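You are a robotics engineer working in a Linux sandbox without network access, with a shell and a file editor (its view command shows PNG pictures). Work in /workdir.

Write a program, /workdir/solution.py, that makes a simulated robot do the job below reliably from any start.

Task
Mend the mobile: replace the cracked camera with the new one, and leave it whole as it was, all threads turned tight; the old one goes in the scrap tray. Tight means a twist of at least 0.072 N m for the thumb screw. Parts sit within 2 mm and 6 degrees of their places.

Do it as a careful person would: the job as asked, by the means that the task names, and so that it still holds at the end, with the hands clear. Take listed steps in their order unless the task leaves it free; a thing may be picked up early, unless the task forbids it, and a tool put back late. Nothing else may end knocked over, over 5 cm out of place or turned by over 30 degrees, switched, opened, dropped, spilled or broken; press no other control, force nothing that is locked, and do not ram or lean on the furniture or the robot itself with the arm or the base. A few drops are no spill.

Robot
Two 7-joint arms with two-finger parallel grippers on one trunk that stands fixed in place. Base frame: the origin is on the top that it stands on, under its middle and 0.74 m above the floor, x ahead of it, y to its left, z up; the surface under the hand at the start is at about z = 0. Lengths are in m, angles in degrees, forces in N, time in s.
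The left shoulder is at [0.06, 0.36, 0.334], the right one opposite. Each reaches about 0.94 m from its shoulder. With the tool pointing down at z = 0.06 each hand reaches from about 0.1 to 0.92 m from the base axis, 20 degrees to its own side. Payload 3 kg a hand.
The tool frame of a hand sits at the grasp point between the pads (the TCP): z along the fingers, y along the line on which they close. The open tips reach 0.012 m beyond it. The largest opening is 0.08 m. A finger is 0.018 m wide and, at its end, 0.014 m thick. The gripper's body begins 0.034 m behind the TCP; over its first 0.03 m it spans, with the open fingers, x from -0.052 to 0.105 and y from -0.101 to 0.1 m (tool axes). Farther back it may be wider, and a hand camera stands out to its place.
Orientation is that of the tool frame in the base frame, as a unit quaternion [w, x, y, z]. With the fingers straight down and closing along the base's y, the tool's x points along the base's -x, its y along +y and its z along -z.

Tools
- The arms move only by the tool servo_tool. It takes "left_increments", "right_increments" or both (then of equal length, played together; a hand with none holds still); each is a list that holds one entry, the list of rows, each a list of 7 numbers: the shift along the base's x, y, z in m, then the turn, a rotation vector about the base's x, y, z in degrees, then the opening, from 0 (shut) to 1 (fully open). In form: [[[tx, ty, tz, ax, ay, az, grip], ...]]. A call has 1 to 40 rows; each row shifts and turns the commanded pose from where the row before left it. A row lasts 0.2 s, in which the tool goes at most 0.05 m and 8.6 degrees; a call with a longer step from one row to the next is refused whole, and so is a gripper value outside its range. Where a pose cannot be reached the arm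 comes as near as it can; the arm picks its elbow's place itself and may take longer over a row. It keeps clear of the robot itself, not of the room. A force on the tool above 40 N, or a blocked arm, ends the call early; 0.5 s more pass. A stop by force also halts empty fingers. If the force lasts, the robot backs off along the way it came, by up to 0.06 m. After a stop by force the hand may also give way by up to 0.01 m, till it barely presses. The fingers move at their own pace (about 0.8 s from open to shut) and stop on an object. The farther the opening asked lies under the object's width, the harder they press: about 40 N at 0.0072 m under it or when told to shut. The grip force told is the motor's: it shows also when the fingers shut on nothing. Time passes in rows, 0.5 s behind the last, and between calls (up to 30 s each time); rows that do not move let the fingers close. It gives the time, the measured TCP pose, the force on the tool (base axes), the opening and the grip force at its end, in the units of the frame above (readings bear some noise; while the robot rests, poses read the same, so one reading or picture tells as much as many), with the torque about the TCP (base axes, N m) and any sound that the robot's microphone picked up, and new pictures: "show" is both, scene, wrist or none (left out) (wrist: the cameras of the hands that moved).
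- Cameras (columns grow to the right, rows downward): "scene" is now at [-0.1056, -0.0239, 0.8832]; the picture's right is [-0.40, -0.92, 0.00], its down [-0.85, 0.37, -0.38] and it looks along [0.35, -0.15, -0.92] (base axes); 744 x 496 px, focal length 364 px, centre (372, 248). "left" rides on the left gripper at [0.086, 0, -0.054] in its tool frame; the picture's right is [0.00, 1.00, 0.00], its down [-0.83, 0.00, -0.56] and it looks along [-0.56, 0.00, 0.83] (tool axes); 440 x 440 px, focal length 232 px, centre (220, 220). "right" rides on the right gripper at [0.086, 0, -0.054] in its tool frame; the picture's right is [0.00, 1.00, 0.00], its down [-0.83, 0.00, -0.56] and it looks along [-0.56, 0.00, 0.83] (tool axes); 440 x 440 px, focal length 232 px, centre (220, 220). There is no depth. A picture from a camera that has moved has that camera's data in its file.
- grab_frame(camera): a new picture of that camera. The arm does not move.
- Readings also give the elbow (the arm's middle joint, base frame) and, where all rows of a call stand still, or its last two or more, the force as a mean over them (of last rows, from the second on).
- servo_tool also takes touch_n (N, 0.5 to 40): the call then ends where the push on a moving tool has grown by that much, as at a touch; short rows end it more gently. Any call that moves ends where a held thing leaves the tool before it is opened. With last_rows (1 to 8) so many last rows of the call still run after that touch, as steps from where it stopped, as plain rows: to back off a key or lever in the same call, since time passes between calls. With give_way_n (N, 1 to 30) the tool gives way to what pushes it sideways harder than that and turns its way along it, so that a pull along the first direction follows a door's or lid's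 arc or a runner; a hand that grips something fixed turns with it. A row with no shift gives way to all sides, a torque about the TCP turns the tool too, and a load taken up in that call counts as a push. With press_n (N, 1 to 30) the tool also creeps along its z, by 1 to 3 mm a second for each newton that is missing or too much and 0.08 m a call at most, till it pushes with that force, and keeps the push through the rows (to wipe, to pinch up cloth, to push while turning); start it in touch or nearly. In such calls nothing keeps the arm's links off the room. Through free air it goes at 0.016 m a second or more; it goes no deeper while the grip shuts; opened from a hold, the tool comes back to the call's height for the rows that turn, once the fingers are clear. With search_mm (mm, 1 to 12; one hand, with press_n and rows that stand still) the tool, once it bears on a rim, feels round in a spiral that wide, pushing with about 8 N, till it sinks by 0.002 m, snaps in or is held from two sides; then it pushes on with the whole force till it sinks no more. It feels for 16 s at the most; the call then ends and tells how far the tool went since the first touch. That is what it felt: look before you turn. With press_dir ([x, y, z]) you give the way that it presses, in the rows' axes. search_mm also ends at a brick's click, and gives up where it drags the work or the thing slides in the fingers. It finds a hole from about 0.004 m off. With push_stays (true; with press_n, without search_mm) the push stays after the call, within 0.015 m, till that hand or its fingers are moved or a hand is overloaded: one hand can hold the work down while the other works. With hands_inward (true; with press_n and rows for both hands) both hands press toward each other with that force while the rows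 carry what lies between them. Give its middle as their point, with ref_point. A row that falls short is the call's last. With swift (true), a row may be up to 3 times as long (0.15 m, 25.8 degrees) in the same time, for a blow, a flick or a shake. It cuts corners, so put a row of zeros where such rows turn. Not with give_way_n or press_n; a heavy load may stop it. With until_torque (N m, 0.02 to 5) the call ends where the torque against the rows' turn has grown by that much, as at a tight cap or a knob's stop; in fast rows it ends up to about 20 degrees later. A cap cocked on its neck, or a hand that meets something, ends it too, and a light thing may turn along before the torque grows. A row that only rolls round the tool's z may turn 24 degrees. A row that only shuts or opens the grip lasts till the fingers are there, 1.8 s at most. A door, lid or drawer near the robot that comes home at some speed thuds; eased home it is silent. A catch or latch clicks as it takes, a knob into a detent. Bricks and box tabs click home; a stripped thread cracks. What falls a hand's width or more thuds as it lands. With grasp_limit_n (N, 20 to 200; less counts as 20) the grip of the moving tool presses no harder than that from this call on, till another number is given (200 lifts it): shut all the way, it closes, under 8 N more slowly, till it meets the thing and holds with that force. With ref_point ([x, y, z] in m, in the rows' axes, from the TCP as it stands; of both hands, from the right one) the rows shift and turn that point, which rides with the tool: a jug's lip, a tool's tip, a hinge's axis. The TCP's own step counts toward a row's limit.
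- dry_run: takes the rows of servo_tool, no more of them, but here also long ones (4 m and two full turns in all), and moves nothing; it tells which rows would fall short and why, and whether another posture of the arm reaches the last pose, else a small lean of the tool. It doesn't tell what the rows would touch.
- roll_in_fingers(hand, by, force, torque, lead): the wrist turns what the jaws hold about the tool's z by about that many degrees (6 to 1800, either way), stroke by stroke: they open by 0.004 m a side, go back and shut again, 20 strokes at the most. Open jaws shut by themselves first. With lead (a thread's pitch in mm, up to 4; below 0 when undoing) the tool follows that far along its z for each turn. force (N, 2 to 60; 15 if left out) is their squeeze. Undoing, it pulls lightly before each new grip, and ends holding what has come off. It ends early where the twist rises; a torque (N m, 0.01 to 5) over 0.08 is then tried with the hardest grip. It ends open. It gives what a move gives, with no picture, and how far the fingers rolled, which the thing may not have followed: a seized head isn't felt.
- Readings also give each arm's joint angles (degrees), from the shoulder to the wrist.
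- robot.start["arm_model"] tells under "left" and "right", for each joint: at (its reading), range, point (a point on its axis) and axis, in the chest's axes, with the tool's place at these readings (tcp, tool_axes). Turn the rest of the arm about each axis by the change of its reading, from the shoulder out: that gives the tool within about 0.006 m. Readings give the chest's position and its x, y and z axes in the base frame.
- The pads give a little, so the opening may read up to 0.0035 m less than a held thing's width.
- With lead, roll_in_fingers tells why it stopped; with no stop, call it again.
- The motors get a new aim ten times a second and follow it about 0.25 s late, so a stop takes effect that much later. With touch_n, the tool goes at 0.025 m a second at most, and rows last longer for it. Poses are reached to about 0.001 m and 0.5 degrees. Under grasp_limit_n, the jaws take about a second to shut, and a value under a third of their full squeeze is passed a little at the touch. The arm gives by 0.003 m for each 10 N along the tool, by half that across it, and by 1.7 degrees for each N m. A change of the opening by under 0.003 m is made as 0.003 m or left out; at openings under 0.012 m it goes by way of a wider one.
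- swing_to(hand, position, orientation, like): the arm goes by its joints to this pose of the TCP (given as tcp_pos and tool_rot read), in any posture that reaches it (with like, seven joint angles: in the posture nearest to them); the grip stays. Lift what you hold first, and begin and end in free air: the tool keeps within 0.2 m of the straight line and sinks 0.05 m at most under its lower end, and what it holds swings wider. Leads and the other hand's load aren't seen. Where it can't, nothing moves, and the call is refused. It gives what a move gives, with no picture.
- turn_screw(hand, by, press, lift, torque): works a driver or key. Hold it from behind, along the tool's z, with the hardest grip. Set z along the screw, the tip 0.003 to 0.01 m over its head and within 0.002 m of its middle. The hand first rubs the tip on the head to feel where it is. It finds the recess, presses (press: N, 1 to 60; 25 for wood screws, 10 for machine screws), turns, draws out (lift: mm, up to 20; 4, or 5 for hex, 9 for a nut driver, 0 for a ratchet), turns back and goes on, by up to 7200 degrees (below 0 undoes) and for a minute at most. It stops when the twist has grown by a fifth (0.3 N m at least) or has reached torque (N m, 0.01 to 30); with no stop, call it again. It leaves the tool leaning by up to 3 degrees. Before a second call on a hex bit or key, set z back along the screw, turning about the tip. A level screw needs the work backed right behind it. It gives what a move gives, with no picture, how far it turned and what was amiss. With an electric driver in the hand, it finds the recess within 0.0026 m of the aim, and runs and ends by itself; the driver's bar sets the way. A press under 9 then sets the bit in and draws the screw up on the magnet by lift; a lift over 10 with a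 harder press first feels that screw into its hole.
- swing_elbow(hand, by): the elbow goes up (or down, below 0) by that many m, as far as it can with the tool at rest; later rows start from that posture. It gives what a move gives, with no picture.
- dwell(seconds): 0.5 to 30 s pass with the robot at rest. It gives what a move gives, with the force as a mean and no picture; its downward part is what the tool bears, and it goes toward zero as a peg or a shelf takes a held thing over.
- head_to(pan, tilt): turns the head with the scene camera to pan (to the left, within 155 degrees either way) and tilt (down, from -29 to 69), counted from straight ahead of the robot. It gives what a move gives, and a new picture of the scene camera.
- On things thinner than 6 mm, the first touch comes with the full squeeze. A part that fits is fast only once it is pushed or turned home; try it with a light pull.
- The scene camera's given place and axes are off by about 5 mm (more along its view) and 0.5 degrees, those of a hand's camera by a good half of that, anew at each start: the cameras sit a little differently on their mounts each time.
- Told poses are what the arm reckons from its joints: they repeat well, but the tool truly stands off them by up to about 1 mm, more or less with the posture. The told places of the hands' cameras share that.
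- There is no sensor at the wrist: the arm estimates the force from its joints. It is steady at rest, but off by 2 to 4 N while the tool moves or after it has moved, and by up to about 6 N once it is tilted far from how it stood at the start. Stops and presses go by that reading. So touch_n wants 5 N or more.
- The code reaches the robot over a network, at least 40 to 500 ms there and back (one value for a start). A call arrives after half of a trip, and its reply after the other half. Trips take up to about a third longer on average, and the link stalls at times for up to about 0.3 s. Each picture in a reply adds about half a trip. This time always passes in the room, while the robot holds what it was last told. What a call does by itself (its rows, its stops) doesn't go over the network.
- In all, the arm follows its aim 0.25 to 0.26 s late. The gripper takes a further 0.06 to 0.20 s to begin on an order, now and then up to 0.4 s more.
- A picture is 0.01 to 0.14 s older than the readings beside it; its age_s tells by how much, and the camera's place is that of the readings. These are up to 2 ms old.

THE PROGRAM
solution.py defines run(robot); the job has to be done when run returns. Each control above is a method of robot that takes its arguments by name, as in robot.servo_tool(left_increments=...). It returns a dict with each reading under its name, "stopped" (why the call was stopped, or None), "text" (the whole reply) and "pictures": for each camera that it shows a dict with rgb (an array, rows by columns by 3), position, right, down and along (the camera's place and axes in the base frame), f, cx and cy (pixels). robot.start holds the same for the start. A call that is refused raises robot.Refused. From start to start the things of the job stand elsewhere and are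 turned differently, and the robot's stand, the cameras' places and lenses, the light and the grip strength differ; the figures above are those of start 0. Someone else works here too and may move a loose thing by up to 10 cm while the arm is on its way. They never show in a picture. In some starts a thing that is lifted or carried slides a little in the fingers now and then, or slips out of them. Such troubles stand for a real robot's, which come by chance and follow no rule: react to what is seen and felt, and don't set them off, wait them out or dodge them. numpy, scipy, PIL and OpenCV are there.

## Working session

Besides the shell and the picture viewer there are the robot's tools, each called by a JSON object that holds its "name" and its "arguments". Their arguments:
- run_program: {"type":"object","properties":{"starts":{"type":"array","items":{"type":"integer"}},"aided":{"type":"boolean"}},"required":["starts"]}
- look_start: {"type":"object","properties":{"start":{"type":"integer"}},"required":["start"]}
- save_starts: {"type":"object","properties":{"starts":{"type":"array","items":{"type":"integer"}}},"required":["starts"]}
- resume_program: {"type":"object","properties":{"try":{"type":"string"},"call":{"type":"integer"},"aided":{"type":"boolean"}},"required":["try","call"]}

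Start 0 reads:
time_s: 0.0
left_tcp_pos: [0.5218, 0.1387, 0.3268]
left_tool_rot: [0.0, -0.002, 1.0, 0.0]
left_ft_force: [-0.1, -0.1, -0.1]
left_moment: [0.01, -0.01, 0.0]
left_gripper_width: 0.0801
left_finger_force: 0.0
left_joint angles: [19.3, -5.6, 6.1, 125.9, 0.7, 59.7, 25.2]
left_elbow: [0.105, 0.3351, 0.6572]
right_tcp_pos: [0.5079, -0.3143, 0.2869]
right_tool_rot: [0.0, -0.002, 1.0, -0.001]
right_ft_force: [0.0, 0.1, 0.0]
right_moment: [-0.01, 0.0, 0.0]
right_gripper_width: 0.0801
right_finger_force: 0.0
right_joint angles: [1.6, -13.6, 4.1, 140.8, 1.1, 52.7, 4.8]
right_elbow: [0.0659, -0.3541, 0.661]
chest position: [0.0, -0.0001, 0.3341]
chest axes: [[1.0, 0.0004, 0.0], [-0.0004, 1.0, 0.0], [0.0, 0.0, 1.0]]
head pan, tilt: [-23.7, 67.6]
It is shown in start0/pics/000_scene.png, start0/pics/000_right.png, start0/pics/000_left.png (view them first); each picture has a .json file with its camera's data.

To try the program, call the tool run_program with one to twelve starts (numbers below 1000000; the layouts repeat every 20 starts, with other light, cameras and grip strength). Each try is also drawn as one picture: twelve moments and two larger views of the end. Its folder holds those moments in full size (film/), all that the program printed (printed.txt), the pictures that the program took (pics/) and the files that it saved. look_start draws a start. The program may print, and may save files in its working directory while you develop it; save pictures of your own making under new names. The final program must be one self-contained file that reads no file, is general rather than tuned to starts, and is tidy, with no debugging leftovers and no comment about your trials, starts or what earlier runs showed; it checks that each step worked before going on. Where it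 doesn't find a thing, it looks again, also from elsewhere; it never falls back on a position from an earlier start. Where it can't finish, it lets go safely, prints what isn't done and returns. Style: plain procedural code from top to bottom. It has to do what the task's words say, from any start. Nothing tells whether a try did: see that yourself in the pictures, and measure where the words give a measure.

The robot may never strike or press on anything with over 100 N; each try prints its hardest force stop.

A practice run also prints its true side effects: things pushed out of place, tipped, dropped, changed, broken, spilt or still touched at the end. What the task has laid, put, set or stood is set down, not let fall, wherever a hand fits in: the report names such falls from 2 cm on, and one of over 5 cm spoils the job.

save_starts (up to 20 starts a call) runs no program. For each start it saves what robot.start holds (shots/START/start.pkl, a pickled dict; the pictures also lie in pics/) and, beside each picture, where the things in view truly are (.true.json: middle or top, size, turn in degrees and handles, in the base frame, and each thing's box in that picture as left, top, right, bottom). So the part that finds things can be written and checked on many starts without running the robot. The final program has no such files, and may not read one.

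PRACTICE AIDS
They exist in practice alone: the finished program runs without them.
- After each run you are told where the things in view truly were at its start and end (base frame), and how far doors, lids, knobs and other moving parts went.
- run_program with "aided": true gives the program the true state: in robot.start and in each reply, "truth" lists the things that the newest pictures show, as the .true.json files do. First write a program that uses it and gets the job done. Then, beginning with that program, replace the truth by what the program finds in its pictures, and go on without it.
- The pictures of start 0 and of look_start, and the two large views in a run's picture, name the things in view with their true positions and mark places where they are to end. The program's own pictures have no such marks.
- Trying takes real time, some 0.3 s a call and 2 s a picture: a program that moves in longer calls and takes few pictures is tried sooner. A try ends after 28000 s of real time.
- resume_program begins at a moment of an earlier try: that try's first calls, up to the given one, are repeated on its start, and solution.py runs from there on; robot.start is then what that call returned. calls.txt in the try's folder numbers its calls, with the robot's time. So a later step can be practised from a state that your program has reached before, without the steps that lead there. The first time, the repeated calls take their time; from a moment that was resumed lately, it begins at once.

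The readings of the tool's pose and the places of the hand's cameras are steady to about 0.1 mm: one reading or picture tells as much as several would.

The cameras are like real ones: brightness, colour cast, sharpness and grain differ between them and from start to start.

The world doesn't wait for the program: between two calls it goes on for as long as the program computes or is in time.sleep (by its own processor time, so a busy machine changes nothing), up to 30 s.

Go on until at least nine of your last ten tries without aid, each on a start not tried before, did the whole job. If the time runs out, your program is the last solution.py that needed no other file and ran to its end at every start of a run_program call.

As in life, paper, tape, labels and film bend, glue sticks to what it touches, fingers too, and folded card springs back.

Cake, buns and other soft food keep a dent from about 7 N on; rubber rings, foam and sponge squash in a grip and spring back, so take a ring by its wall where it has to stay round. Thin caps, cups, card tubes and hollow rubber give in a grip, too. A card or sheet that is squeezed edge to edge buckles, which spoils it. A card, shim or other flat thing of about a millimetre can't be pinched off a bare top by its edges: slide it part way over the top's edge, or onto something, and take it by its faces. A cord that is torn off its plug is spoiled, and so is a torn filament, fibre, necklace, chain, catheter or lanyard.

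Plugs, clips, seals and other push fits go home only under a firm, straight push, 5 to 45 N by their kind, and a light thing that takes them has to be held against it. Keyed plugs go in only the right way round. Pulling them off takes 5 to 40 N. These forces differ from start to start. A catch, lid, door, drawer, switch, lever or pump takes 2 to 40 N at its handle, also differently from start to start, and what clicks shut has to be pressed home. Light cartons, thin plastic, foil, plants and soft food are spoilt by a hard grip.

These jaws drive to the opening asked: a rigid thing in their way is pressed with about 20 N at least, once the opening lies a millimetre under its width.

```bash
cd /workdir; ls -laR . | head -50; cat start0/pics/*.json; nproc; free -g; python3 -c "import cv2, scipy, numpy; print(cv2.__version__, scipy.__version__, numpy.__version__)"
```

```text
.:
total 16
drwxr-xr-x  4 agent agent 4096 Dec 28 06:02 .
drwxr-xr-x 22 root  root  4096 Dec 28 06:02 ..
drwxr-xr-x  2 agent agent 4096 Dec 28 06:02 pics
drwxr-xr-x  3 agent agent 4096 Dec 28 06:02 start0

./pics:
total 8
drwxr-xr-x 2 agent agent 4096 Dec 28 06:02 .
drwxr-xr-x 4 agent agent 4096 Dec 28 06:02 ..

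./start0:
total 12
drwxr-xr-x 3 agent agent 4096 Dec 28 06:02 .
drwxr-xr-x 4 agent agent 4096 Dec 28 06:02 ..
drwxr-xr-x 2 agent agent 4096 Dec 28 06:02 pics

./start0/pics:
total 1008
drwxr-xr-x 2 agent agent   4096 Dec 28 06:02 .
drwxr-xr-x 3 agent agent   4096 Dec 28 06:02 ..
-rw-r--r-- 1 agent agent    194 Jan  1  1970 000_left.json
-rw-r--r-- 1 agent agent 253663 Jan  1  1970 000_left.png
-rw-r--r-- 1 agent agent    197 Jan  1  1970 000_right.json
-rw-r--r-- 1 agent agent 210864 Jan  1  1970 000_right.png
-rw-r--r-- 1 agent agent    198 Jan  1  1970 000_scene.json
-rw-r--r-- 1 agent agent 544104 Jan  1  1970 000_scene.png
{"position": [0.4355, 0.1391, 0.3814], "right": [-0.0016, 1.0, 0.0001], "down": [0.8282, 0.0013, 0.5605], "along": [0.5605, 0.001, -0.8282], "f": 231.6, "cx": 220.0, "cy": 220.0, "age_s": 0.029}{"position": [0.4227, -0.3146, 0.3421], "right": [-0.0014, 1.0, -0.0005], "down": [0.8274, 0.0015, 0.5616], "along": [0.5616, 0.0004, -0.8275], "f": 231.6, "cx": 220.0, "cy": 220.0, "age_s": 0.048}{"position": [-0.1056, -0.0239, 0.8832], "right": [-0.4012, -0.916, 0.0], "down": [-0.8472, 0.371, -0.3803], "along": [0.3484, -0.1526, -0.9248], "f": 363.9, "cx": 372.0, "cy": 248.0, "age_s": 0.05}2
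               total        used        free      shared  buff/cache   available
Mem:               3           0           3           0           0           3
Swap:              0           0           0
4.12.0 1.16.1 2.3.5
```

View /workdir/start0/pics/000_scene.png

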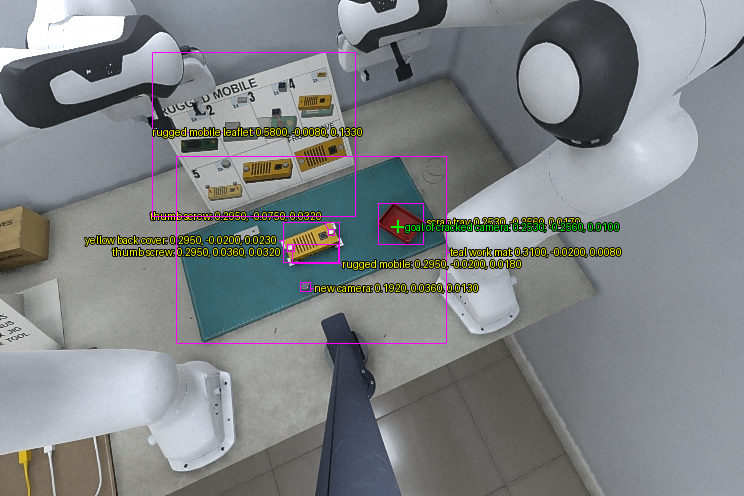

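View /workdir/start0/pics/000_right.png

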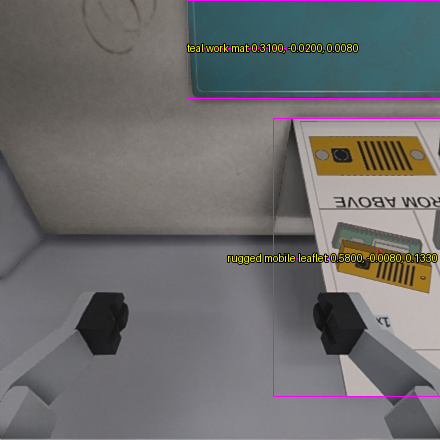

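View /workdir/start0/pics/000_left.png

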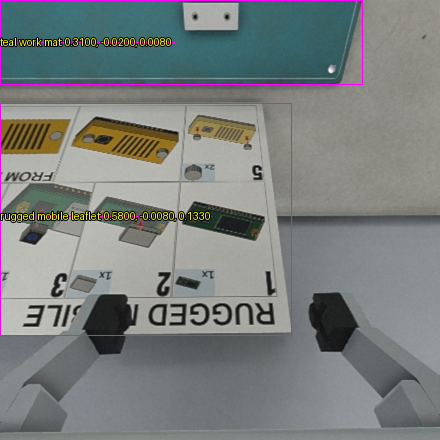

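{"name": "save_starts", "arguments": {"starts": [0,1,2,3,4,5,6,7,8,9,10,11,12,13,14,15,16,17,18,19]}}

```text
shots/0: start.pkl, pics/000_scene.true.json, pics/000_right.true.json, pics/000_left.true.json
shots/1: start.pkl, pics/000_scene.true.json, pics/000_right.true.json, pics/000_left.true.json
shots/2: start.pkl, pics/000_scene.true.json, pics/000_right.true.json, pics/000_left.true.json
shots/3: start.pkl, pics/000_scene.true.json, pics/000_right.true.json, pics/000_left.true.json
shots/4: start.pkl, pics/000_scene.true.json, pics/000_right.true.json, pics/000_left.true.json
shots/5: start.pkl, pics/000_scene.true.json, pics/000_right.true.json, pics/000_left.true.json
shots/6: start.pkl, pics/000_scene.true.json, pics/000_right.true.json, pics/000_left.true.json
shots/7: start.pkl, pics/000_scene.true.json, pics/000_right.true.json, pics/000_left.true.json
shots/8: start.pkl, pics/000_scene.true.json, pics/000_right.true.json, pics/000_left.true.json
shots/9: start.pkl, pics/000_scene.true.json, pics/000_right.true.json, pics/000_left.true.json
shots/10: start.pkl, pics/000_scene.true.json, pics/000_right.true.json, pics/000_left.true.json
shots/11: start.pkl, pics/000_scene.true.json, pics/000_right.true.json, pics/000_left.true.json
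shots/12: start.pkl, pics/000_scene.true.json, pics/000_right.true.json, pics/000_left.true.json
shots/13: start.pkl, pics/000_scene.true.json, pics/000_right.true.json, pics/000_left.true.json
shots/14: start.pkl, pics/000_scene.true.json, pics/000_right.true.json, pics/000_left.true.json
shots/15: start.pkl, pics/000_scene.true.json, pics/000_right.true.json, pics/000_left.true.json
shots/16: start.pkl, pics/000_scene.true.json, pics/000_right.true.json, pics/000_left.true.json
shots/17: start.pkl, pics/000_scene.true.json, pics/000_right.true.json, pics/000_left.true.json
shots/18: start.pkl, pics/000_scene.true.json, pics/000_right.true.json, pics/000_left.true.json
shots/19: start.pkl, pics/000_scene.true.json, pics/000_right.true.json, pics/000_left.true.json
```

```bash
cd /workdir; ls shots/0 shots/0/pics; cat shots/0/pics/000_scene.true.json; echo; python3 -c "
import pickle
s=pickle.load(open('shots/0/start.pkl','rb'))
for k,v in s.items():
    if k=='pictures':
        for c,p in v.items(): print(c,{a:(b if a!='rgb' else b.shape) for a,b in p.items()})
    else: print(k,':',v)
"
```

```text
shots/0:
pics
start.pkl

shots/0/pics:
000_left.json
000_left.png
000_left.true.json
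000_right.json
000_right.png
000_right.true.json
000_scene.json
000_scene.png
000_scene.true.json
{"time_s": 0.0, "things": [{"name": "new camera", "centre": [0.192, 0.036, 0.013], "size": [0.018, 0.018, 0.013], "yaw": -38.0, "tilt": 0, "foot_top_z": [0.006, 0.019], "box": [300, 282, 310, 291]}, {"name": "yellow back cover", "centre": [0.295, -0.02, 0.023], "size": [0.132, 0.058, 0.017], "yaw": -90.0, "tilt": 0, "foot_top_z": [0.015, 0.032], "box": [283, 222, 339, 262]}, {"name": "thumb screw", "centre": [0.295, 0.036, 0.032], "size": [0.015, 0.015, 0.017], "yaw": -90.0, "tilt": 0, "foot_top_z": [0.024, 0.041], "box": [287, 244, 294, 251]}, {"name": "thumb screw", "centre": [0.295, -0.075, 0.032], "size": [0.015, 0.015, 0.017], "yaw": -90.0, "tilt": 0, "foot_top_z": [0.024, 0.041], "box": [328, 229, 334, 235]}, {"name": "scrap", "top": [0.253, -0.256, 0.01], "size": [0.094, 0.07], "yaw": 31.0}, {"name": "rugged mobile leaflet", "centre": [0.58, -0.008, 0.133], "size": [0.42, 0.193, 0.265], "yaw": -90.0, "tilt": 0, "foot_top_z": [0.0, 0.265], "box": [152, 52, 355, 216]}, {"name": "scrap tray", "centre": [0.253, -0.256, 0.017], "size": [0.1, 0.076, 0.022], "yaw": 31.0, "tilt": 0, "foot_top_z": [0.006, 0.028], "box": [378, 203, 423, 244]}, {"name": "teal work mat", "centre": [0.31, -0.02, 0.008], "size": [0.658, 0.298, 0.015], "yaw": -90.0, "tilt": 0, "foot_top_z": [0.0, 0.015], "box": [176, 156, 446, 343]}, {"name": "rugged mobile", "centre": [0.295, -0.02, 0.018], "size": [0.131, 0.057, 0.023], "yaw": -90.0, "tilt": 0, "foot_top_z": [0.006, 0.029], "box": [292, 244, 338, 263]}]}
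stopped : None
text : time_s: 0.0
left_tcp_pos: [0.5218, 0.1387, 0.3268]
left_tool_rot: [0.0, -0.002, 1.0, 0.0]
left_ft_force: [-0.1, -0.1, -0.1]
left_moment: [0.01, -0.01, 0.0]
left_gripper_width: 0.0801
left_finger_force: 0.0
left_joint angles: [19.3, -5.6, 6.1, 125.9, 0.7, 59.7, 25.2]
left_elbow: [0.105, 0.3351, 0.6572]
right_tcp_pos: [0.5079, -0.3143, 0.2869]
right_tool_rot: [0.0, -0.002, 1.0, -0.001]
right_ft_force: [0.0, 0.1, 0.0]
right_moment: [-0.01, 0.0, 0.0]
right_gripper_width: 0.0801
right_finger_force: 0.0
right_joint angles: [1.6, -13.6, 4.1, 140.8, 1.1, 52.7, 4.8]
right_elbow: [0.0659, -0.3541, 0.661]
chest position: [0.0, -0.0001, 0.3341]
chest axes: [[1.0, 0.0004, 0.0], [-0.0004, 1.0, 0.0], [0.0, 0.0, 1.0]]
head pan, tilt: [-23.7, 67.6]
time_s : 0.0
left_tcp_pos : [0.5218, 0.1387, 0.3268]
left_tool_rot : [0.0, -0.002, 1.0, 0.0]
left_ft_force : [-0.1, -0.1, -0.1]
left_moment : [0.01, -0.01, 0.0]
left_gripper_width : 0.0801
left_finger_force : 0.0
left_joint angles : [19.3, -5.6, 6.1, 125.9, 0.7, 59.7, 25.2]
left_elbow : [0.105, 0.3351, 0.6572]
right_tcp_pos : [0.5079, -0.3143, 0.2869]
right_tool_rot : [0.0, -0.002, 1.0, -0.001]
right_ft_force : [0.0, 0.1, 0.0]
right_moment : [-0.01, 0.0, 0.0]
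right_gripper_width : 0.0801
right_finger_force : 0.0
right_joint angles : [1.6, -13.6, 4.1, 140.8, 1.1, 52.7, 4.8]
right_elbow : [0.0659, -0.3541, 0.661]
chest position : [0.0, -0.0001, 0.3341]
chest axes : [[1.0, 0.0004, 0.0], [-0.0004, 1.0, 0.0], [0.0, 0.0, 1.0]]
head pan, tilt : [-23.7, 67.6]
scene {'position': array([-0.1056, -0.0239,  0.8832]), 'right': array([-0.4012, -0.916 ,  0.    ]), 'down': array([-0.8472,  0.371 , -0.3803]), 'along': array([ 0.3484, -0.1526, -0.9248]), 'f': 363.9, 'cx': 372.0, 'cy': 248.0, 'age_s': 0.05, 'rgb': (496, 744, 3)}
right {'position': array([ 0.4227, -0.3146,  0.3421]), 'right': array([-1.4e-03,  1.0e+00, -5.0e-04]), 'down': array([0.8274, 0.0015, 0.5616]), 'along': array([ 5.616e-01,  4.000e-04, -8.275e-01]), 'f': 231.6, 'cx': 220.0, 'cy': 220.0, 'age_s': 0.048, 'rgb': (440, 440, 3)}
left {'position': array([0.4355, 0.1391, 0.3814]), 'right': array([-1.6e-03,  1.0e+00,  1.0e-04]), 'down': array([0.8282, 0.0013, 0.5605]), 'along': array([ 0.5605,  0.001 , -0.8282]), 'f': 231.6, 'cx': 220.0, 'cy': 220.0, 'age_s': 0.029, 'rgb': (440, 440, 3)}
arm_model : {'left': {'at': [19.32, -5.61, 6.13, 125.92, 0.72, 59.69, 25.2], 'range': [[-164.0, 164.0], [-99.0, 99.0], [-164.0, 164.0], [6.0, 174.0], [-164.0, 164.0], [-33.0, 179.0], [-209.0, 119.0]], 'point': [[0.06, 0.36, 0.0], [0.06, 0.36, 0.0], [0.0309, 0.3702, 0.3145], [0.105, 0.3349, 0.3225], [0.4425, 0.1759, 0.1998], [0.4425, 0.1759, 0.1998], [0.5221, 0.1386, 0.0927]], 'axis': [[0.0, 0.0, -1.0], [0.3308, 0.9437, 0.0], [0.0922, -0.0323, -0.9952], [0.4292, 0.9032, 0.0104], [-0.7817, 0.3657, 0.5051], [0.4235, 0.9059, -0.0004], [0.0006, 0.0002, 1.0]], 'slides': [False, False, False, False, False, False, False], 'tcp': [0.5221, 0.1386, -0.0073], 'tool_axes': [[-1.0, -0.0025, 0.0006], [-0.0025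, 1.0, -0.0002], [-0.0006, -0.0002, -1.0]]}, 'right': {'at': [1.64, -13.57, 4.09, 140.76, 1.11, 52.75, 4.8], 'range': [[-164.0, 164.0], [-99.0, 99.0], [-164.0, 164.0], [6.0, 174.0], [-164.0, 164.0], [-33.0, 179.0], [-209.0, 119.0]], 'point': [[0.06, -0.36, 0.0], [0.06, -0.36, 0.0], [-0.0141, -0.3621, 0.3072], [0.0657, -0.354, 0.3265], [0.4199, -0.3219, 0.1599], [0.4199, -0.3219, 0.1599], [0.5077, -0.3145, 0.053]], 'axis': [[0.0, 0.0, 1.0], [-0.0286, 0.9996, 0.0], [-0.2345, -0.0067, 0.9721], [-0.0978, 0.9951, -0.0167], [0.7934, 0.0678, -0.6049], [-0.0862, 0.9963, -0.0014], [0.0007, -0.0013, -1.0]], 'slides': [False, False, False, False, False, False, False], 'tcp': [0.5077, -0.3146, -0.047], 'tool_axes': [[-1.0, -0.0025, -0.0007], [-0.0025, 1.0, -0.0013], [0.0007, -0.0013, -1.0]]}}
```

```bash
cd /workdir; python3 -c "
import json
for i in range(20):
    t=json.load(open(f'shots/{i}/pics/000_scene.true.json'))
    print('---',i)
    for o in (t if isinstance(t,list) else t.get('things',t)):
        print('  ',o)
" | cut -c1-260 | head -150
```

```text
--- 0
   {'name': 'new camera', 'centre': [0.192, 0.036, 0.013], 'size': [0.018, 0.018, 0.013], 'yaw': -38.0, 'tilt': 0, 'foot_top_z': [0.006, 0.019], 'box': [300, 282, 310, 291]}
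   {'name': 'yellow back cover', 'centre': [0.295, -0.02, 0.023], 'size': [0.132, 0.058, 0.017], 'yaw': -90.0, 'tilt': 0, 'foot_top_z': [0.015, 0.032], 'box': [283, 222, 339, 262]}
   {'name': 'thumb screw', 'centre': [0.295, 0.036, 0.032], 'size': [0.015, 0.015, 0.017], 'yaw': -90.0, 'tilt': 0, 'foot_top_z': [0.024, 0.041], 'box': [287, 244, 294, 251]}
   {'name': 'thumb screw', 'centre': [0.295, -0.075, 0.032], 'size': [0.015, 0.015, 0.017], 'yaw': -90.0, 'tilt': 0, 'foot_top_z': [0.024, 0.041], 'box': [328, 229, 334, 235]}
   {'name': 'scrap', 'top': [0.253, -0.256, 0.01], 'size': [0.094, 0.07], 'yaw': 31.0}
   {'name': 'rugged mobile leaflet', 'centre': [0.58, -0.008, 0.133], 'size': [0.42, 0.193, 0.265], 'yaw': -90.0, 'tilt': 0, 'foot_top_z': [0.0, 0.265], 'box': [152, 52, 355, 216]}
   {'name': 'scrap tray', 'centre': [0.253, -0.256, 0.017], 'size': [0.1, 0.076, 0.022], 'yaw': 31.0, 'tilt': 0, 'foot_top_z': [0.006, 0.028], 'box': [378, 203, 423, 244]}
   {'name': 'teal work mat', 'centre': [0.31, -0.02, 0.008], 'size': [0.658, 0.298, 0.015], 'yaw': -90.0, 'tilt': 0, 'foot_top_z': [0.0, 0.015], 'box': [176, 156, 446, 343]}
   {'name': 'rugged mobile', 'centre': [0.295, -0.02, 0.018], 'size': [0.131, 0.057, 0.023], 'yaw': -90.0, 'tilt': 0, 'foot_top_z': [0.006, 0.029], 'box': [292, 244, 338, 263]}
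--- 1
   {'name': 'new camera', 'centre': [0.162, -0.102, 0.013], 'size': [0.018, 0.018, 0.013], 'yaw': -5.0, 'tilt': 0, 'foot_top_z': [0.006, 0.019], 'box': [396, 316, 405, 324]}
   {'name': 'yellow back cover', 'centre': [0.295, 0.08, 0.023], 'size': [0.132, 0.058, 0.017], 'yaw': -90.0, 'tilt': 0, 'foot_top_z': [0.015, 0.032], 'box': [295, 265, 349, 295]}
   {'name': 'thumb screw', 'centre': [0.295, 0.136, 0.032], 'size': [0.015, 0.015, 0.017], 'yaw': -90.0, 'tilt': 0, 'foot_top_z': [0.024, 0.041], 'box': [296, 277, 303, 284]}
   {'name': 'thumb screw', 'centre': [0.295, 0.025, 0.032], 'size': [0.015, 0.015, 0.017], 'yaw': -90.0, 'tilt': 0, 'foot_top_z': [0.024, 0.041], 'box': [340, 271, 346, 278]}
   {'name': 'scrap', 'top': [0.254, -0.112, 0.01], 'size': [0.094, 0.07], 'yaw': -114.0}
   {'name': 'rugged mobile leaflet', 'centre': [0.578, 0.106, 0.133], 'size': [0.42, 0.193, 0.265], 'yaw': -89.0, 'tilt': 0, 'foot_top_z': [0.0, 0.265], 'box': [210, 105, 381, 234]}
   {'name': 'teal work mat', 'centre': [0.31, 0.08, 0.008], 'size': [0.658, 0.298, 0.015], 'yaw': -90.0, 'tilt': 0, 'foot_top_z': [0.0, 0.015], 'box': [193, 214, 458, 350]}
   {'name': 'rugged mobile', 'centre': [0.295, 0.08, 0.018], 'size': [0.131, 0.057, 0.023], 'yaw': -90.0, 'tilt': 0, 'foot_top_z': [0.006, 0.029], 'box': [299, 287, 349, 295]}
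   {'name': 'scrap tray', 'centre': [0.254, -0.112, 0.017], 'size': [0.1, 0.076, 0.022], 'yaw': -114.0, 'tilt': 0, 'foot_top_z': [0.006, 0.028], 'box': [376, 266, 420, 303]}
--- 2
   {'name': 'new camera', 'centre': [0.271, -0.042, 0.013], 'size': [0.018, 0.018, 0.013], 'yaw': -92.0, 'tilt': 0, 'foot_top_z': [0.006, 0.019], 'box': [361, 270, 368, 279]}
   {'name': 'yellow back cover', 'centre': [0.345, -0.02, 0.023], 'size': [0.132, 0.058, 0.017], 'yaw': -90.0, 'tilt': 0, 'foot_top_z': [0.015, 0.032], 'box': [328, 237, 378, 264]}
   {'name': 'scrap', 'top': [0.303, -0.154, 0.01], 'size': [0.094, 0.07], 'yaw': -82.0}
   {'name': 'rugged mobile leaflet', 'centre': [0.634, -0.018, 0.133], 'size': [0.42, 0.193, 0.265], 'yaw': -91.0, 'tilt': 0, 'foot_top_z': [0.0, 0.265], 'box': [253, 86, 410, 206]}
   {'name': 'scrap tray', 'centre': [0.303, -0.154, 0.017], 'size': [0.1, 0.076, 0.022], 'yaw': -82.0, 'tilt': 0, 'foot_top_z': [0.006, 0.028], 'box': [382, 241, 423, 275]}
   {'name': 'rugged mobile', 'centre': [0.345, -0.02, 0.018], 'size': [0.131, 0.057, 0.023], 'yaw': -90.0, 'tilt': 0, 'foot_top_z': [0.006, 0.029], 'box': [331, 258, 374, 265]}
   {'name': 'teal work mat', 'centre': [0.36, -0.02, 0.008], 'size': [0.658, 0.298, 0.015], 'yaw': -90.0, 'tilt': 0, 'foot_top_z': [0.0, 0.015], 'box': [235, 192, 478, 316]}
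--- 3
   {'name': 'new camera', 'centre': [0.294, -0.124, 0.013], 'size': [0.018, 0.018, 0.013], 'yaw': 69.0, 'tilt': 0, 'foot_top_z': [0.006, 0.019], 'box': [345, 271, 352, 279]}
   {'name': 'yellow back cover', 'centre': [0.345, -0.02, 0.023], 'size': [0.132, 0.058, 0.017], 'yaw': -90.0, 'tilt': 0, 'foot_top_z': [0.015, 0.032], 'box': [276, 252, 332, 291]}
   {'name': 'thumb screw', 'centre': [0.345, 0.036, 0.032], 'size': [0.015, 0.015, 0.017], 'yaw': -90.0, 'tilt': 0, 'foot_top_z': [0.024, 0.041], 'box': [280, 273, 286, 280]}
   {'name': 'thumb screw', 'centre': [0.345, -0.075, 0.032], 'size': [0.015, 0.015, 0.017], 'yaw': -90.0, 'tilt': 0, 'foot_top_z': [0.024, 0.041], 'box': [320, 258, 327, 265]}
   {'name': 'scrap', 'top': [0.216, -0.203, 0.01], 'size': [0.094, 0.07], 'yaw': 13.0}
   {'name': 'rugged mobile leaflet', 'centre': [0.64, -0.025, 0.133], 'size': [0.42, 0.193, 0.265], 'yaw': -90.0, 'tilt': 0, 'foot_top_z': [0.0, 0.265], 'box': [170, 90, 352, 241]}
   {'name': 'teal work mat', 'centre': [0.36, -0.02, 0.008], 'size': [0.658, 0.298, 0.015], 'yaw': -90.0, 'tilt': 0, 'foot_top_z': [0.0, 0.015], 'box': [171, 190, 437, 372]}
   {'name': 'rugged mobile', 'centre': [0.345, -0.02, 0.018], 'size': [0.131, 0.057, 0.023], 'yaw': -90.0, 'tilt': 0, 'foot_top_z': [0.006, 0.029], 'box': [285, 273, 331, 291]}
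   {'name': 'scrap tray', 'centre': [0.216, -0.203, 0.017], 'size': [0.1, 0.076, 0.022], 'yaw': 13.0, 'tilt': 0, 'foot_top_z': [0.006, 0.028], 'box': [366, 266, 410, 311]}
--- 4
   {'name': 'new camera', 'centre': [0.2, -0.007, 0.013], 'size': [0.018, 0.018, 0.013], 'yaw': 50.0, 'tilt': 0, 'foot_top_z': [0.006, 0.019], 'box': [372, 295, 381, 305]}
   {'name': 'yellow back cover', 'centre': [0.295, 0.08, 0.023], 'size': [0.132, 0.058, 0.017], 'yaw': -90.0, 'tilt': 0, 'foot_top_z': [0.015, 0.032], 'box': [326, 258, 370, 279]}
   {'name': 'scrap', 'top': [0.375, -0.14, 0.01], 'size': [0.094, 0.07], 'yaw': -90.0}
   {'name': 'rugged mobile leaflet', 'centre': [0.576, 0.094, 0.133], 'size': [0.42, 0.193, 0.265], 'yaw': -89.0, 'tilt': 0, 'foot_top_z': [0.0, 0.265], 'box': [274, 127, 417, 221]}
   {'name': 'scrap tray', 'centre': [0.375, -0.14, 0.017], 'size': [0.1, 0.076, 0.022], 'yaw': -90.0, 'tilt': 0, 'foot_top_z': [0.006, 0.028], 'box': [403, 235, 436, 259]}
   {'name': 'teal work mat', 'centre': [0.31, 0.08, 0.008], 'size': [0.658, 0.298, 0.015], 'yaw': -90.0, 'tilt': 0, 'foot_top_z': [0.0, 0.015], 'box': [238, 224, 460, 316]}
   {'name': 'rugged mobile', 'centre': [0.295, 0.08, 0.018], 'size': [0.131, 0.057, 0.023], 'yaw': -90.0, 'tilt': 0, 'foot_top_z': [0.006, 0.029], 'box': [327, 278, 365, 280]}
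--- 5
   {'name': 'new camera', 'centre': [0.204, -0.112, 0.013], 'size': [0.018, 0.018, 0.013], 'yaw': -80.0, 'tilt': 0, 'foot_top_z': [0.006, 0.019], 'box': [414, 266, 422, 274]}
   {'name': 'yellow back cover', 'centre': [0.295, 0.03, 0.023], 'size': [0.132, 0.058, 0.017], 'yaw': -90.0, 'tilt': 0, 'foot_top_z': [0.015, 0.032], 'box': [348, 226, 394, 249]}
   {'name': 'scrap', 'top': [0.375, -0.19, 0.01], 'size': [0.094, 0.07], 'yaw': -90.0}
   {'name': 'scrap tray', 'centre': [0.375, -0.19, 0.017], 'size': [0.1, 0.076, 0.022], 'yaw': -90.0, 'tilt': 0, 'foot_top_z': [0.006, 0.028], 'box': [427, 206, 461, 232]}
   {'name': 'rugged mobile leaflet', 'centre': [0.588, 0.023, 0.133], 'size': [0.42, 0.193, 0.265], 'yaw': -90.0, 'tilt': 0, 'foot_top_z': [0.0, 0.265], 'box': [305, 82, 459, 189]}
   {'name': 'rugged mobile', 'centre': [0.295, 0.03, 0.018], 'size': [0.131, 0.057, 0.023], 'yaw': -90.0, 'tilt': 0, 'foot_top_z': [0.006, 0.029], 'box': [349, 246, 389, 249]}
   {'name': 'teal work mat', 'centre': [0.31, 0.03, 0.008], 'size': [0.658, 0.298, 0.015], 'yaw': -90.0, 'tilt': 0, 'foot_top_z': [0.0, 0.015], 'box': [256, 188, 483, 290]}
--- 6
   {'name': 'new camera', 'centre': [0.241, -0.153, 0.013], 'size': [0.018, 0.018, 0.013], 'yaw': 150.0, 'tilt': 0, 'foot_top_z': [0.006, 0.019], 'box': [403, 306, 410, 314]}
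   {'name': 'yellow back cover', 'centre': [0.295, 0.03, 0.023], 'size': [0.132, 0.058, 0.017], 'yaw': -90.0, 'tilt': 0, 'foot_top_z': [0.015, 0.032], 'box': [329, 289, 370, 312]}
   {'name': 'scrap', 'top': [0.375, -0.19, 0.01], 'size': [0.094, 0.07], 'yaw': -90.0}
   {'name': 'rugged mobile leaflet', 'centre': [0.584, 0.068, 0.133], 'size': [0.42, 0.193, 0.265], 'yaw': -92.0, 'tilt': 0, 'foot_top_z': [0.0, 0.265], 'box': [262, 172, 390, 261]}
   {'name': 'scrap tray', 'centre': [0.375, -0.19, 0.017], 'size': [0.1, 0.076, 0.022], 'yaw': -90.0, 'tilt': 0, 'foot_top_z': [0.006, 0.028], 'box': [394, 262, 425, 285]}
--- 7
   {'name': 'new camera', 'centre': [0.192, -0.084, 0.013], 'size': [0.018, 0.018, 0.013], 'yaw': -132.0, 'tilt': 0, 'foot_top_z': [0.006, 0.019], 'box': [313, 269, 319, 276]}
   {'name': 'yellow back cover', 'centre': [0.295, -0.02, 0.023], 'size': [0.132, 0.058, 0.017], 'yaw': -90.0, 'tilt': 0, 'foot_top_z': [0.015, 0.032], 'box': [256, 242, 302, 283]}
   {'name': 'scrap', 'top': [0.165, -0.209, 0.01], 'size': [0.094, 0.07], 'yaw': 30.0}
   {'name': 'rugged mobile leaflet', 'centre': [0.578, -0.037, 0.133], 'size': [0.42, 0.193, 0.265], 'yaw': -91.0, 'tilt': 0, 'foot_top_z': [0.0, 0.265], 'box': [117, 105, 301, 262]}
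   {'name': 'teal work mat', 'centre': [0.31, -0.02, 0.008], 'size': [0.658, 0.298, 0.015], 'yaw': -90.0, 'tilt': 0, 'foot_top_z': [0.0, 0.015], 'box': [165, 175, 381, 372]}
   {'name': 'rugged mobile', 'centre': [0.295, -0.02, 0.018], 'size': [0.131, 0.057, 0.023], 'yaw': -90.0, 'tilt': 0, 'foot_top_z': [0.006, 0.029], 'box': [269, 256, 302, 283]}
--- 8
   {'name': 'new camera', 'centre': [0.304, -0.187, 0.013], 'size': [0.018, 0.018, 0.013], 'yaw': -146.0, 'tilt': 0, 'foot_top_z': [0.006, 0.019], 'box': [422, 272, 431, 281]}
   {'name': 'yellow back cover', 'centre': [0.345, 0.03, 0.023], 'size': [0.132, 0.058, 0.017], 'yaw': -90.0, 'tilt': 0, 'foot_top_z': [0.015, 0.032], 'box': [319, 253, 370, 278]}
   {'name': 'thumb screw', 'centre': [0.345, 0.086, 0.032], 'size': [0.015, 0.015, 0.017], 'yaw': -90.0, 'tilt': 0, 'foot_top_z': [0.024, 0.041], 'box': [320, 261, 326, 267]}
   {'name': 'thumb screw', 'centre': [0.345, -0.025, 0.032], 'size': [0.015, 0.015, 0.017], 'yaw': -90.0, 'tilt': 0, 'foot_top_z': [0.024, 0.041], 'box': [362, 259, 368, 265]}
   {'name': 'scrap', 'top': [0.425, -0.19, 0.01], 'size': [0.094, 0.07], 'yaw': -90.0}
   {'name': 'rugged mobile leaflet', 'centre': [0.632, 0.037, 0.133], 'size': [0.42, 0.193, 0.265], 'yaw': -91.0, 'tilt': 0, 'foot_top_z': [0.0, 0.265], 'box': [254, 101, 415, 213]}
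   {'name': 'scrap tray', 'centre': [0.425, -0.19, 0.017], 'size': [0.1, 0.076, 0.022], 'yaw': -90.0, 'tilt': 0, 'foot_top_z': [0.006, 0.028], 'box': [403, 223, 442, 251]}
   {'name': 'teal work mat', 'centre': [0.36, 0.03, 0.008], 'size': [0.658, 0.298, 0.015], 'yaw': -90.0, 'tilt': 0, 'foot_top_z': [0.0, 0.015], 'box': [215, 212, 474, 324]}
   {'name': 'rugged mobile', 'centre': [0.345, 0.03, 0.018], 'size': [0.131, 0.057, 0.023], 'yaw': -90.0, 'tilt': 0, 'foot_top_z': [0.006, 0.029], 'box': [325, 275, 370, 279]}
--- 9
   {'name': 'new camera', 'centre': [0.211, 0.045, 0.013], 'size': [0.018, 0.018, 0.013], 'yaw': -114.0, 'tilt': 0, 'foot_top_z': [0.006, 0.019], 'box': [327, 270, 334, 277]}
   {'name': 'yellow back cover', 'centre': [0.295, -0.02, 0.023], 'size': [0.132, 0.058, 0.017], 'yaw': -90.0, 'tilt': 0, 'foot_top_z': [0.015, 0.032], 'box': [323, 230, 367, 257]}
   {'name': 'scrap', 'top': [0.258, -0.246, 0.01], 'size': [0.094, 0.07], 'yaw': 33.0}
   {'name': 'rugged mobile leaflet', 'centre': [0.578, 0.007, 0.133], 'size': [0.42, 0.193, 0.265], 'yaw': -90.0, 'tilt': 0, 'foot_top_z': [0.0, 0.265], 'box': [230, 97, 384, 214]}
   {'name': 'scrap tray', 'centre': [0.258, -0.246, 0.017], 'size': [0.1, 0.076, 0.022], 'yaw': 33.0, 'tilt': 0, 'foot_top_z': [0.006, 0.028], 'box': [397, 221, 434, 256]}
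   {'name': 'teal work mat', 'centre': [0.31, -0.02, 0.008], 'size': [0.658, 0.298, 0.015], 'yaw': -90.0, 'tilt': 0, 'foot_top_z': [0.0, 0.015], 'box': [240, 184, 454, 311]}
   {'name': 'rugged mobile', 'centre': [0.295, -0.02, 0.018], 'size': [0.131, 0.057, 0.023], 'yaw': -90.0, 'tilt': 0, 'foot_top_z': [0.006, 0.029], 'box': [327, 248, 365, 258]}
--- 10
   {'name': 'new camera', 'centre': [0.254, -0.102, 0.013], 'size': [0.018, 0.018, 0.013], 'yaw': -179.0, 'tilt': 0, 'foot_top_z': [0.006, 0.019], 'box': [397, 243, 404, 251]}
   {'name': 'yellow back cover', 'centre': [0.295, 0.03, 0.023], 'size': [0.132, 0.058, 0.017], 'yaw': -90.0, 'tilt': 0, 'foot_top_z': [0.015, 0.032], 'box': [330, 223, 377, 245]}
   {'name': 'scrap', 'top': [0.23, -0.195, 0.01], 'size': [0.094, 0.07], 'yaw': 170.0}
   {'name': 'rugged mobile leaflet', 'centre': [0.575, 0.03, 0.133], 'size': [0.42, 0.193, 0.265], 'yaw': -90.0, 'tilt': 0, 'foot_top_z': [0.0, 0.265], 'box': [265, 73, 430, 184]}
--- 11
   {'name': 'new camera', 'centre': [0.24, 0.124, 0.013], 'size': [0.018, 0.018, 0.013], 'yaw': 154.0, 'tilt': 0, 'foot_top_z': [0.006, 0.019], 'box': [334, 251, 343, 259]}
   {'name': 'yellow back cover', 'centre': [0.295, 0.08, 0.023], 'size': [0.132, 0.058, 0.017], 'yaw': -90.0, 'tilt': 0, 'foot_top_z': [0.015, 0.032], 'box': [331, 226, 377, 249]}
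   {'name': 'scrap', 'top': [0.261, -0.162, 0.01], 'size': [0.094, 0.07], 'yaw': 136.0}
   {'name': 'rugged mobile leaflet', 'centre': [0.582, 0.064, 0.133], 'size': [0.42, 0.193, 0.265], 'yaw': -88.0, 'tilt': 0, 'foot_top_z': [0.0, 0.265], 'box': [294, 86, 441, 190]}
   {'name': 'scrap tray', 'centre': [0.261, -0.162, 0.017], 'size': [0.1, 0.076, 0.022], 'yaw': 136.0, 'tilt': 0, 'foot_top_z': [0.006, 0.028], 'box': [414, 234, 455, 273]}
   {'name': 'teal work mat', 'centre': [0.31, 0.08, 0.008], 'size': [0.658, 0.298, 0.015], 'yaw': -90.0, 'tilt': 0, 'foot_top_z': [0.0, 0.015], 'box': [243, 189, 464, 290]}
   {'name': 'rugged mobile', 'centre': [0.295, 0.08, 0.018], 'size': [0.131, 0.057, 0.023], 'yaw': -90.0, 'tilt': 0, 'foot_top_z': [0.006, 0.029], 'box': [332, 233, 377, 250]}
--- 12
   {'name': 'new camera', 'centre': [0.283, -0.002, 0.013], 'size': [0.018, 0.018, 0.013], 'yaw': -99.0, 'tilt': 0, 'foot_top_z': [0.006, 0.019], 'box': [343, 271, 350, 279]}
   {'name': 'yellow back cover', 'centre': [0.345, 0.03, 0.023], 'size': [0.132, 0.058, 0.017], 'yaw': -90.0, 'tilt': 0, 'foot_top_z': [0.015, 0.032], 'box': [306, 241, 357, 269]}
   {'name': 'scrap', 'top': [0.351, -0.202, 0.01], 'size': [0.094, 0.07], 'yaw': 165.0}
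   {'name': 'scrap tray', 'centre': [0.351, -0.202, 0.017], 'size': [0.1, 0.076, 0.022], 'yaw': 165.0, 'tilt': 0, 'foot_top_z': [0.006, 0.028], 'box': [398, 224, 427, 259]}
   {'name': 'rugged mobile leaflet', 'centre': [0.63, 0.032, 0.133], 'size': [0.42, 0.193, 0.265], 'yaw': -91.0, 'tilt': 0, 'foot_top_z': [0.0, 0.265], 'box': [226, 89, 392, 212]}
   {'name': 'rugged mobile', 'centre': [0.345, 0.03, 0.018], 'size': [0.131, 0.057, 0.023], 'yaw': -90.0, 'tilt': 0, 'foot_top_z': [0.006, 0.029], 'box': [309, 262, 357, 270]}
   {'name': 'teal work mat', 'centre': [0.36, 0.03, 0.008], 'size': [0.658, 0.298, 0.015], 'yaw': -90.0, 'tilt': 0, 'foot_top_z': [0.0, 0.015], 'box': [210, 194, 459, 324]}
--- 13
   {'name': 'new camera', 'centre': [0.255, -0.166, 0.013], 'size': [0.018, 0.018, 0.013], 'yaw': -139.0, 'tilt': 0, 'foot_top_z': [0.006, 0.019], 'box': [407, 275, 416, 284]}
   {'name': 'yellow back cover', 'centre': [0.295, 0.08, 0.023], 'size': [0.132, 0.058, 0.017], 'yaw': -90.0, 'tilt': 0, 'foot_top_z': [0.015, 0.032], 'box': [310, 261, 354, 283]}
   {'name': 'scrap', 'top': [0.375, -0.14, 0.01], 'size': [0.094, 0.07], 'yaw': -90.0}
   {'name': 'rugged mobile leaflet', 'centre': [0.584, 0.063, 0.133], 'size': [0.42, 0.193, 0.265], 'yaw': -89.0, 'tilt': 0, 'foot_top_z': [0.0, 0.265], 'box': [256, 128, 397, 228]}
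   {'name': 'scrap tray', 'centre': [0.375, -0.14, 0.017], 'size': [0.1, 0.076, 0.022], 'yaw': -90.0, 'tilt': 0, 'foot_top_z': [0.006, 0.028], 'box': [382, 233, 415, 258]}
   {'name': 'teal work mat', 'centre': [0.31, 0.08, 0.008], 'size': [0.658, 0.298, 0.015], 'yaw': -90.0, 'tilt': 0, 'foot_top_z': [0.0, 0.015], 'box': [223, 223, 443, 325]}
--- 14
   {'name': 'new camera', 'centre': [0.175, -0.141, 0.013], 'size': [0.018, 0.018, 0.013], 'yaw': -33.0, 'tilt': 0, 'foot_top_z': [0.006, 0.019], 'box': [428, 268, 436, 276]}
   {'name': 'yellow back cover', 'centre': [0.295, 0.03, 0.023], 'size': [0.132, 0.058, 0.017], 'yaw': -90.0, 'tilt': 0, 'foot_top_z': [0.015, 0.032], 'box': [357, 219, 401, 241]}
   {'name': 'scrap', 'top': [0.259, -0.134, 0.01], 'size': [0.094, 0.07], 'yaw': 74.0}
   {'name': 'rugged mobile leaflet', 'centre': [0.573, 0.042, 0.133], 'size': [0.42, 0.193, 0.265], 'yaw': -90.0, 'tilt': 0, 'foot_top_z': [0.0, 0.265], 'box': [317, 85, 460, 189]}
   {'name': 'teal work mat', 'centre': [0.31, 0.03, 0.008], 'size': [0.658, 0.298, 0.015], 'yaw': -90.0, 'tilt': 0, 'foot_top_z': [0.0, 0.015], 'box': [270, 181, 484, 283]}
   {'name': 'rugged mobile', 'centre': [0.295, 0.03, 0.018], 'size': [0.131, 0.057, 0.023], 'yaw': -90.0, 'tilt': 0, 'foot_top_z': [0.006, 0.029], 'box': [359, 238, 399, 242]}
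   {'name': 'scrap tray', 'centre': [0.259, -0.134, 0.017], 'size': [0.1, 0.076, 0.022], 'yaw': 74.0, 'tilt': 0, 'foot_top_z': [0.006, 0.028], 'box': [412, 230, 449, 262]}
--- 15
   {'name': 'new camera', 'centre': [0.301, -0.1, 0.013], 'size': [0.018, 0.018, 0.013], 'yaw': 69.0, 'tilt': 0, 'foot_top_z': [0.006, 0.019], 'box': [386, 297, 393, 306]}
   {'name': 'yellow back cover', 'centre': [0.345, 0.03, 0.023], 'size': [0.132, 0.058, 0.017], 'yaw': -90.0, 'tilt': 0, 'foot_top_z': [0.015, 0.032], 'box': [321, 278, 367, 302]}
   {'name': 'scrap', 'top': [0.323, -0.206, 0.01], 'size': [0.094, 0.07], 'yaw': -150.0}
   {'name': 'rugged mobile leaflet', 'centre': [0.627, 0.046, 0.133], 'size': [0.42, 0.193, 0.265], 'yaw': -89.0, 'tilt': 0, 'foot_top_z': [0.0, 0.265], 'box': [254, 143, 401, 248]}
   {'name': 'scrap tray', 'centre': [0.323, -0.206, 0.017], 'size': [0.1, 0.076, 0.022], 'yaw': -150.0, 'tilt': 0, 'foot_top_z': [0.006, 0.028], 'box': [405, 272, 445, 311]}
   {'name': 'teal work mat', 'centre': [0.36, 0.03, 0.008], 'size': [0.658, 0.298, 0.015], 'yaw': -90.0, 'tilt': 0, 'foot_top_z': [0.0, 0.015], 'box': [225, 239, 464, 348]}
   {'name': 'rugged mobile', 'centre': [0.345, 0.03, 0.018], 'size': [0.131, 0.057, 0.023], 'yaw': -90.0, 'tilt': 0, 'foot_top_z': [0.006, 0.029], 'box': [322, 299, 363, 303]}
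--- 16
   {'name': 'new camera', 'centre': [0.191, -0.125, 0.013], 'size': [0.018, 0.018, 0.013], 'yaw': -71.0, 'tilt': 0, 'foot_top_z': [0.006, 0.019], 'box': [417, 323, 426, 332]}
   {'name': 'yellow back cover', 'centre': [0.295, 0.03, 0.023], 'size': [0.132, 0.058, 0.017], 'yaw': -90.0, 'tilt': 0, 'foot_top_z': [0.015, 0.032], 'box': [344, 278, 391, 301]}
   {'name': 'scrap', 'top': [0.375, -0.19, 0.01], 'size': [0.094, 0.07], 'yaw': -90.0}
   {'name': 'rugged mobile leaflet', 'centre': [0.58, 0.044, 0.133], 'size': [0.42, 0.193, 0.265], 'yaw': -88.0, 'tilt': 0, 'foot_top_z': [0.0, 0.265], 'box': [295, 142, 442, 239]}
   {'name': 'scrap tray', 'centre': [0.375, -0.19, 0.017], 'size': [0.1, 0.076, 0.022], 'yaw': -90.0, 'tilt': 0, 'foot_top_z': [0.006, 0.028], 'box': [424, 256, 459, 282]}
   {'name': 'teal work mat', 'centre': [0.31, 0.03, 0.008], 'size': [0.658, 0.298, 0.015], 'yaw': -90.0, 'tilt': 0, 'foot_top_z': [0.0, 0.015], 'box': [246, 241, 486, 343]}
   {'name': 'rugged mobile', 'centre': [0.295, 0.03, 0.018], 'size': [0.131, 0.057, 0.023], 'yaw': -90.0, 'tilt': 0, 'foot_top_z': [0.006, 0.029], 'box': [345, 299, 385, 301]}
--- 17
   {'name': 'new camera', 'centre': [0.221, -0.082, 0.013], 'size': [0.018, 0.018, 0.013], 'yaw': 18.0, 'tilt': 0, 'foot_top_z': [0.006, 0.019], 'box': [390, 261, 399, 270]}
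   {'name': 'yellow back cover', 'centre': [0.295, 0.03, 0.023], 'size': [0.132, 0.058, 0.017], 'yaw': -90.0, 'tilt': 0, 'foot_top_z': [0.015, 0.032], 'box': [328, 229, 377, 252]}
   {'name': 'thumb screw', 'centre': [0.295, -0.025, 0.032], 'size': [0.015, 0.015, 0.017], 'yaw': -90.0, 'tilt': 0, 'foot_top_z': [0.024, 0.041], 'box': [369, 234, 375, 241]}
   {'name': 'scrap', 'top': [0.267, -0.203, 0.01], 'size': [0.094, 0.07], 'yaw': 153.0}
   {'name': 'rugged mobile leaflet', 'centre': [0.581, 0.016, 0.133], 'size': [0.42, 0.193, 0.265], 'yaw': -92.0, 'tilt': 0, 'foot_top_z': [0.0, 0.265], 'box': [268, 75, 433, 188]}
   {'name': 'scrap tray', 'centre': [0.267, -0.203, 0.017], 'size': [0.1, 0.076, 0.022], 'yaw': 153.0, 'tilt': 0, 'foot_top_z': [0.006, 0.028], 'box': [418, 226, 456, 268]}
   {'name': 'rugged mobile', 'centre': [0.295, 0.03, 0.018], 'size': [0.131, 0.057, 0.023], 'yaw': -90.0, 'tilt': 0, 'foot_top_z': [0.006, 0.029], 'box': [329, 250, 377, 253]}
   {'name': 'teal work mat', 'centre': [0.31, 0.03, 0.008], 'size': [0.658, 0.298, 0.015], 'yaw': -90.0, 'tilt': 0, 'foot_top_z': [0.0, 0.015], 'box': [229, 189, 477, 296]}
--- 18
   {'name': 'new camera', 'centre': [0.203, 0.122, 0.013], 'size': [0.018, 0.018, 0.013], 'yaw': -26.0, 'tilt': 0, 'foot_top_z': [0.006, 0.019], 'box': [256, 367, 264, 376]}
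   {'name': 'yellow back cover', 'centre': [0.295, 0.03, 0.023], 'size': [0.132, 0.058, 0.017], 'yaw': -90.0, 'tilt': 0, 'foot_top_z': [0.015, 0.032], 'box': [249, 304, 299, 346]}
   {'name': 'thumb screw', 'centre': [0.295, 0.086, 0.032], 'size': [0.015, 0.015, 0.017], 'yaw': -90.0, 'tilt': 0, 'foot_top_z': [0.024, 0.041], 'box': [252, 331, 259, 337]}
```

```bash
cd /workdir; mkdir -p dev; python3 -c "
from PIL import Image
import numpy as np
for g in range(2):
    M=Image.new('RGB',(4*420,3*320))
    for k in range(10):
        i=g*10+k
        im=Image.open(f'shots/{i}/pics/000_scene.png').crop((150,120,510,394)).resize((420,320),Image.LANCZOS)
        M.paste(im,((k%4)*420,(k//4)*320))
    M.save(f'dev/sheet{g}.png')
"
```

```text
(no output)
```

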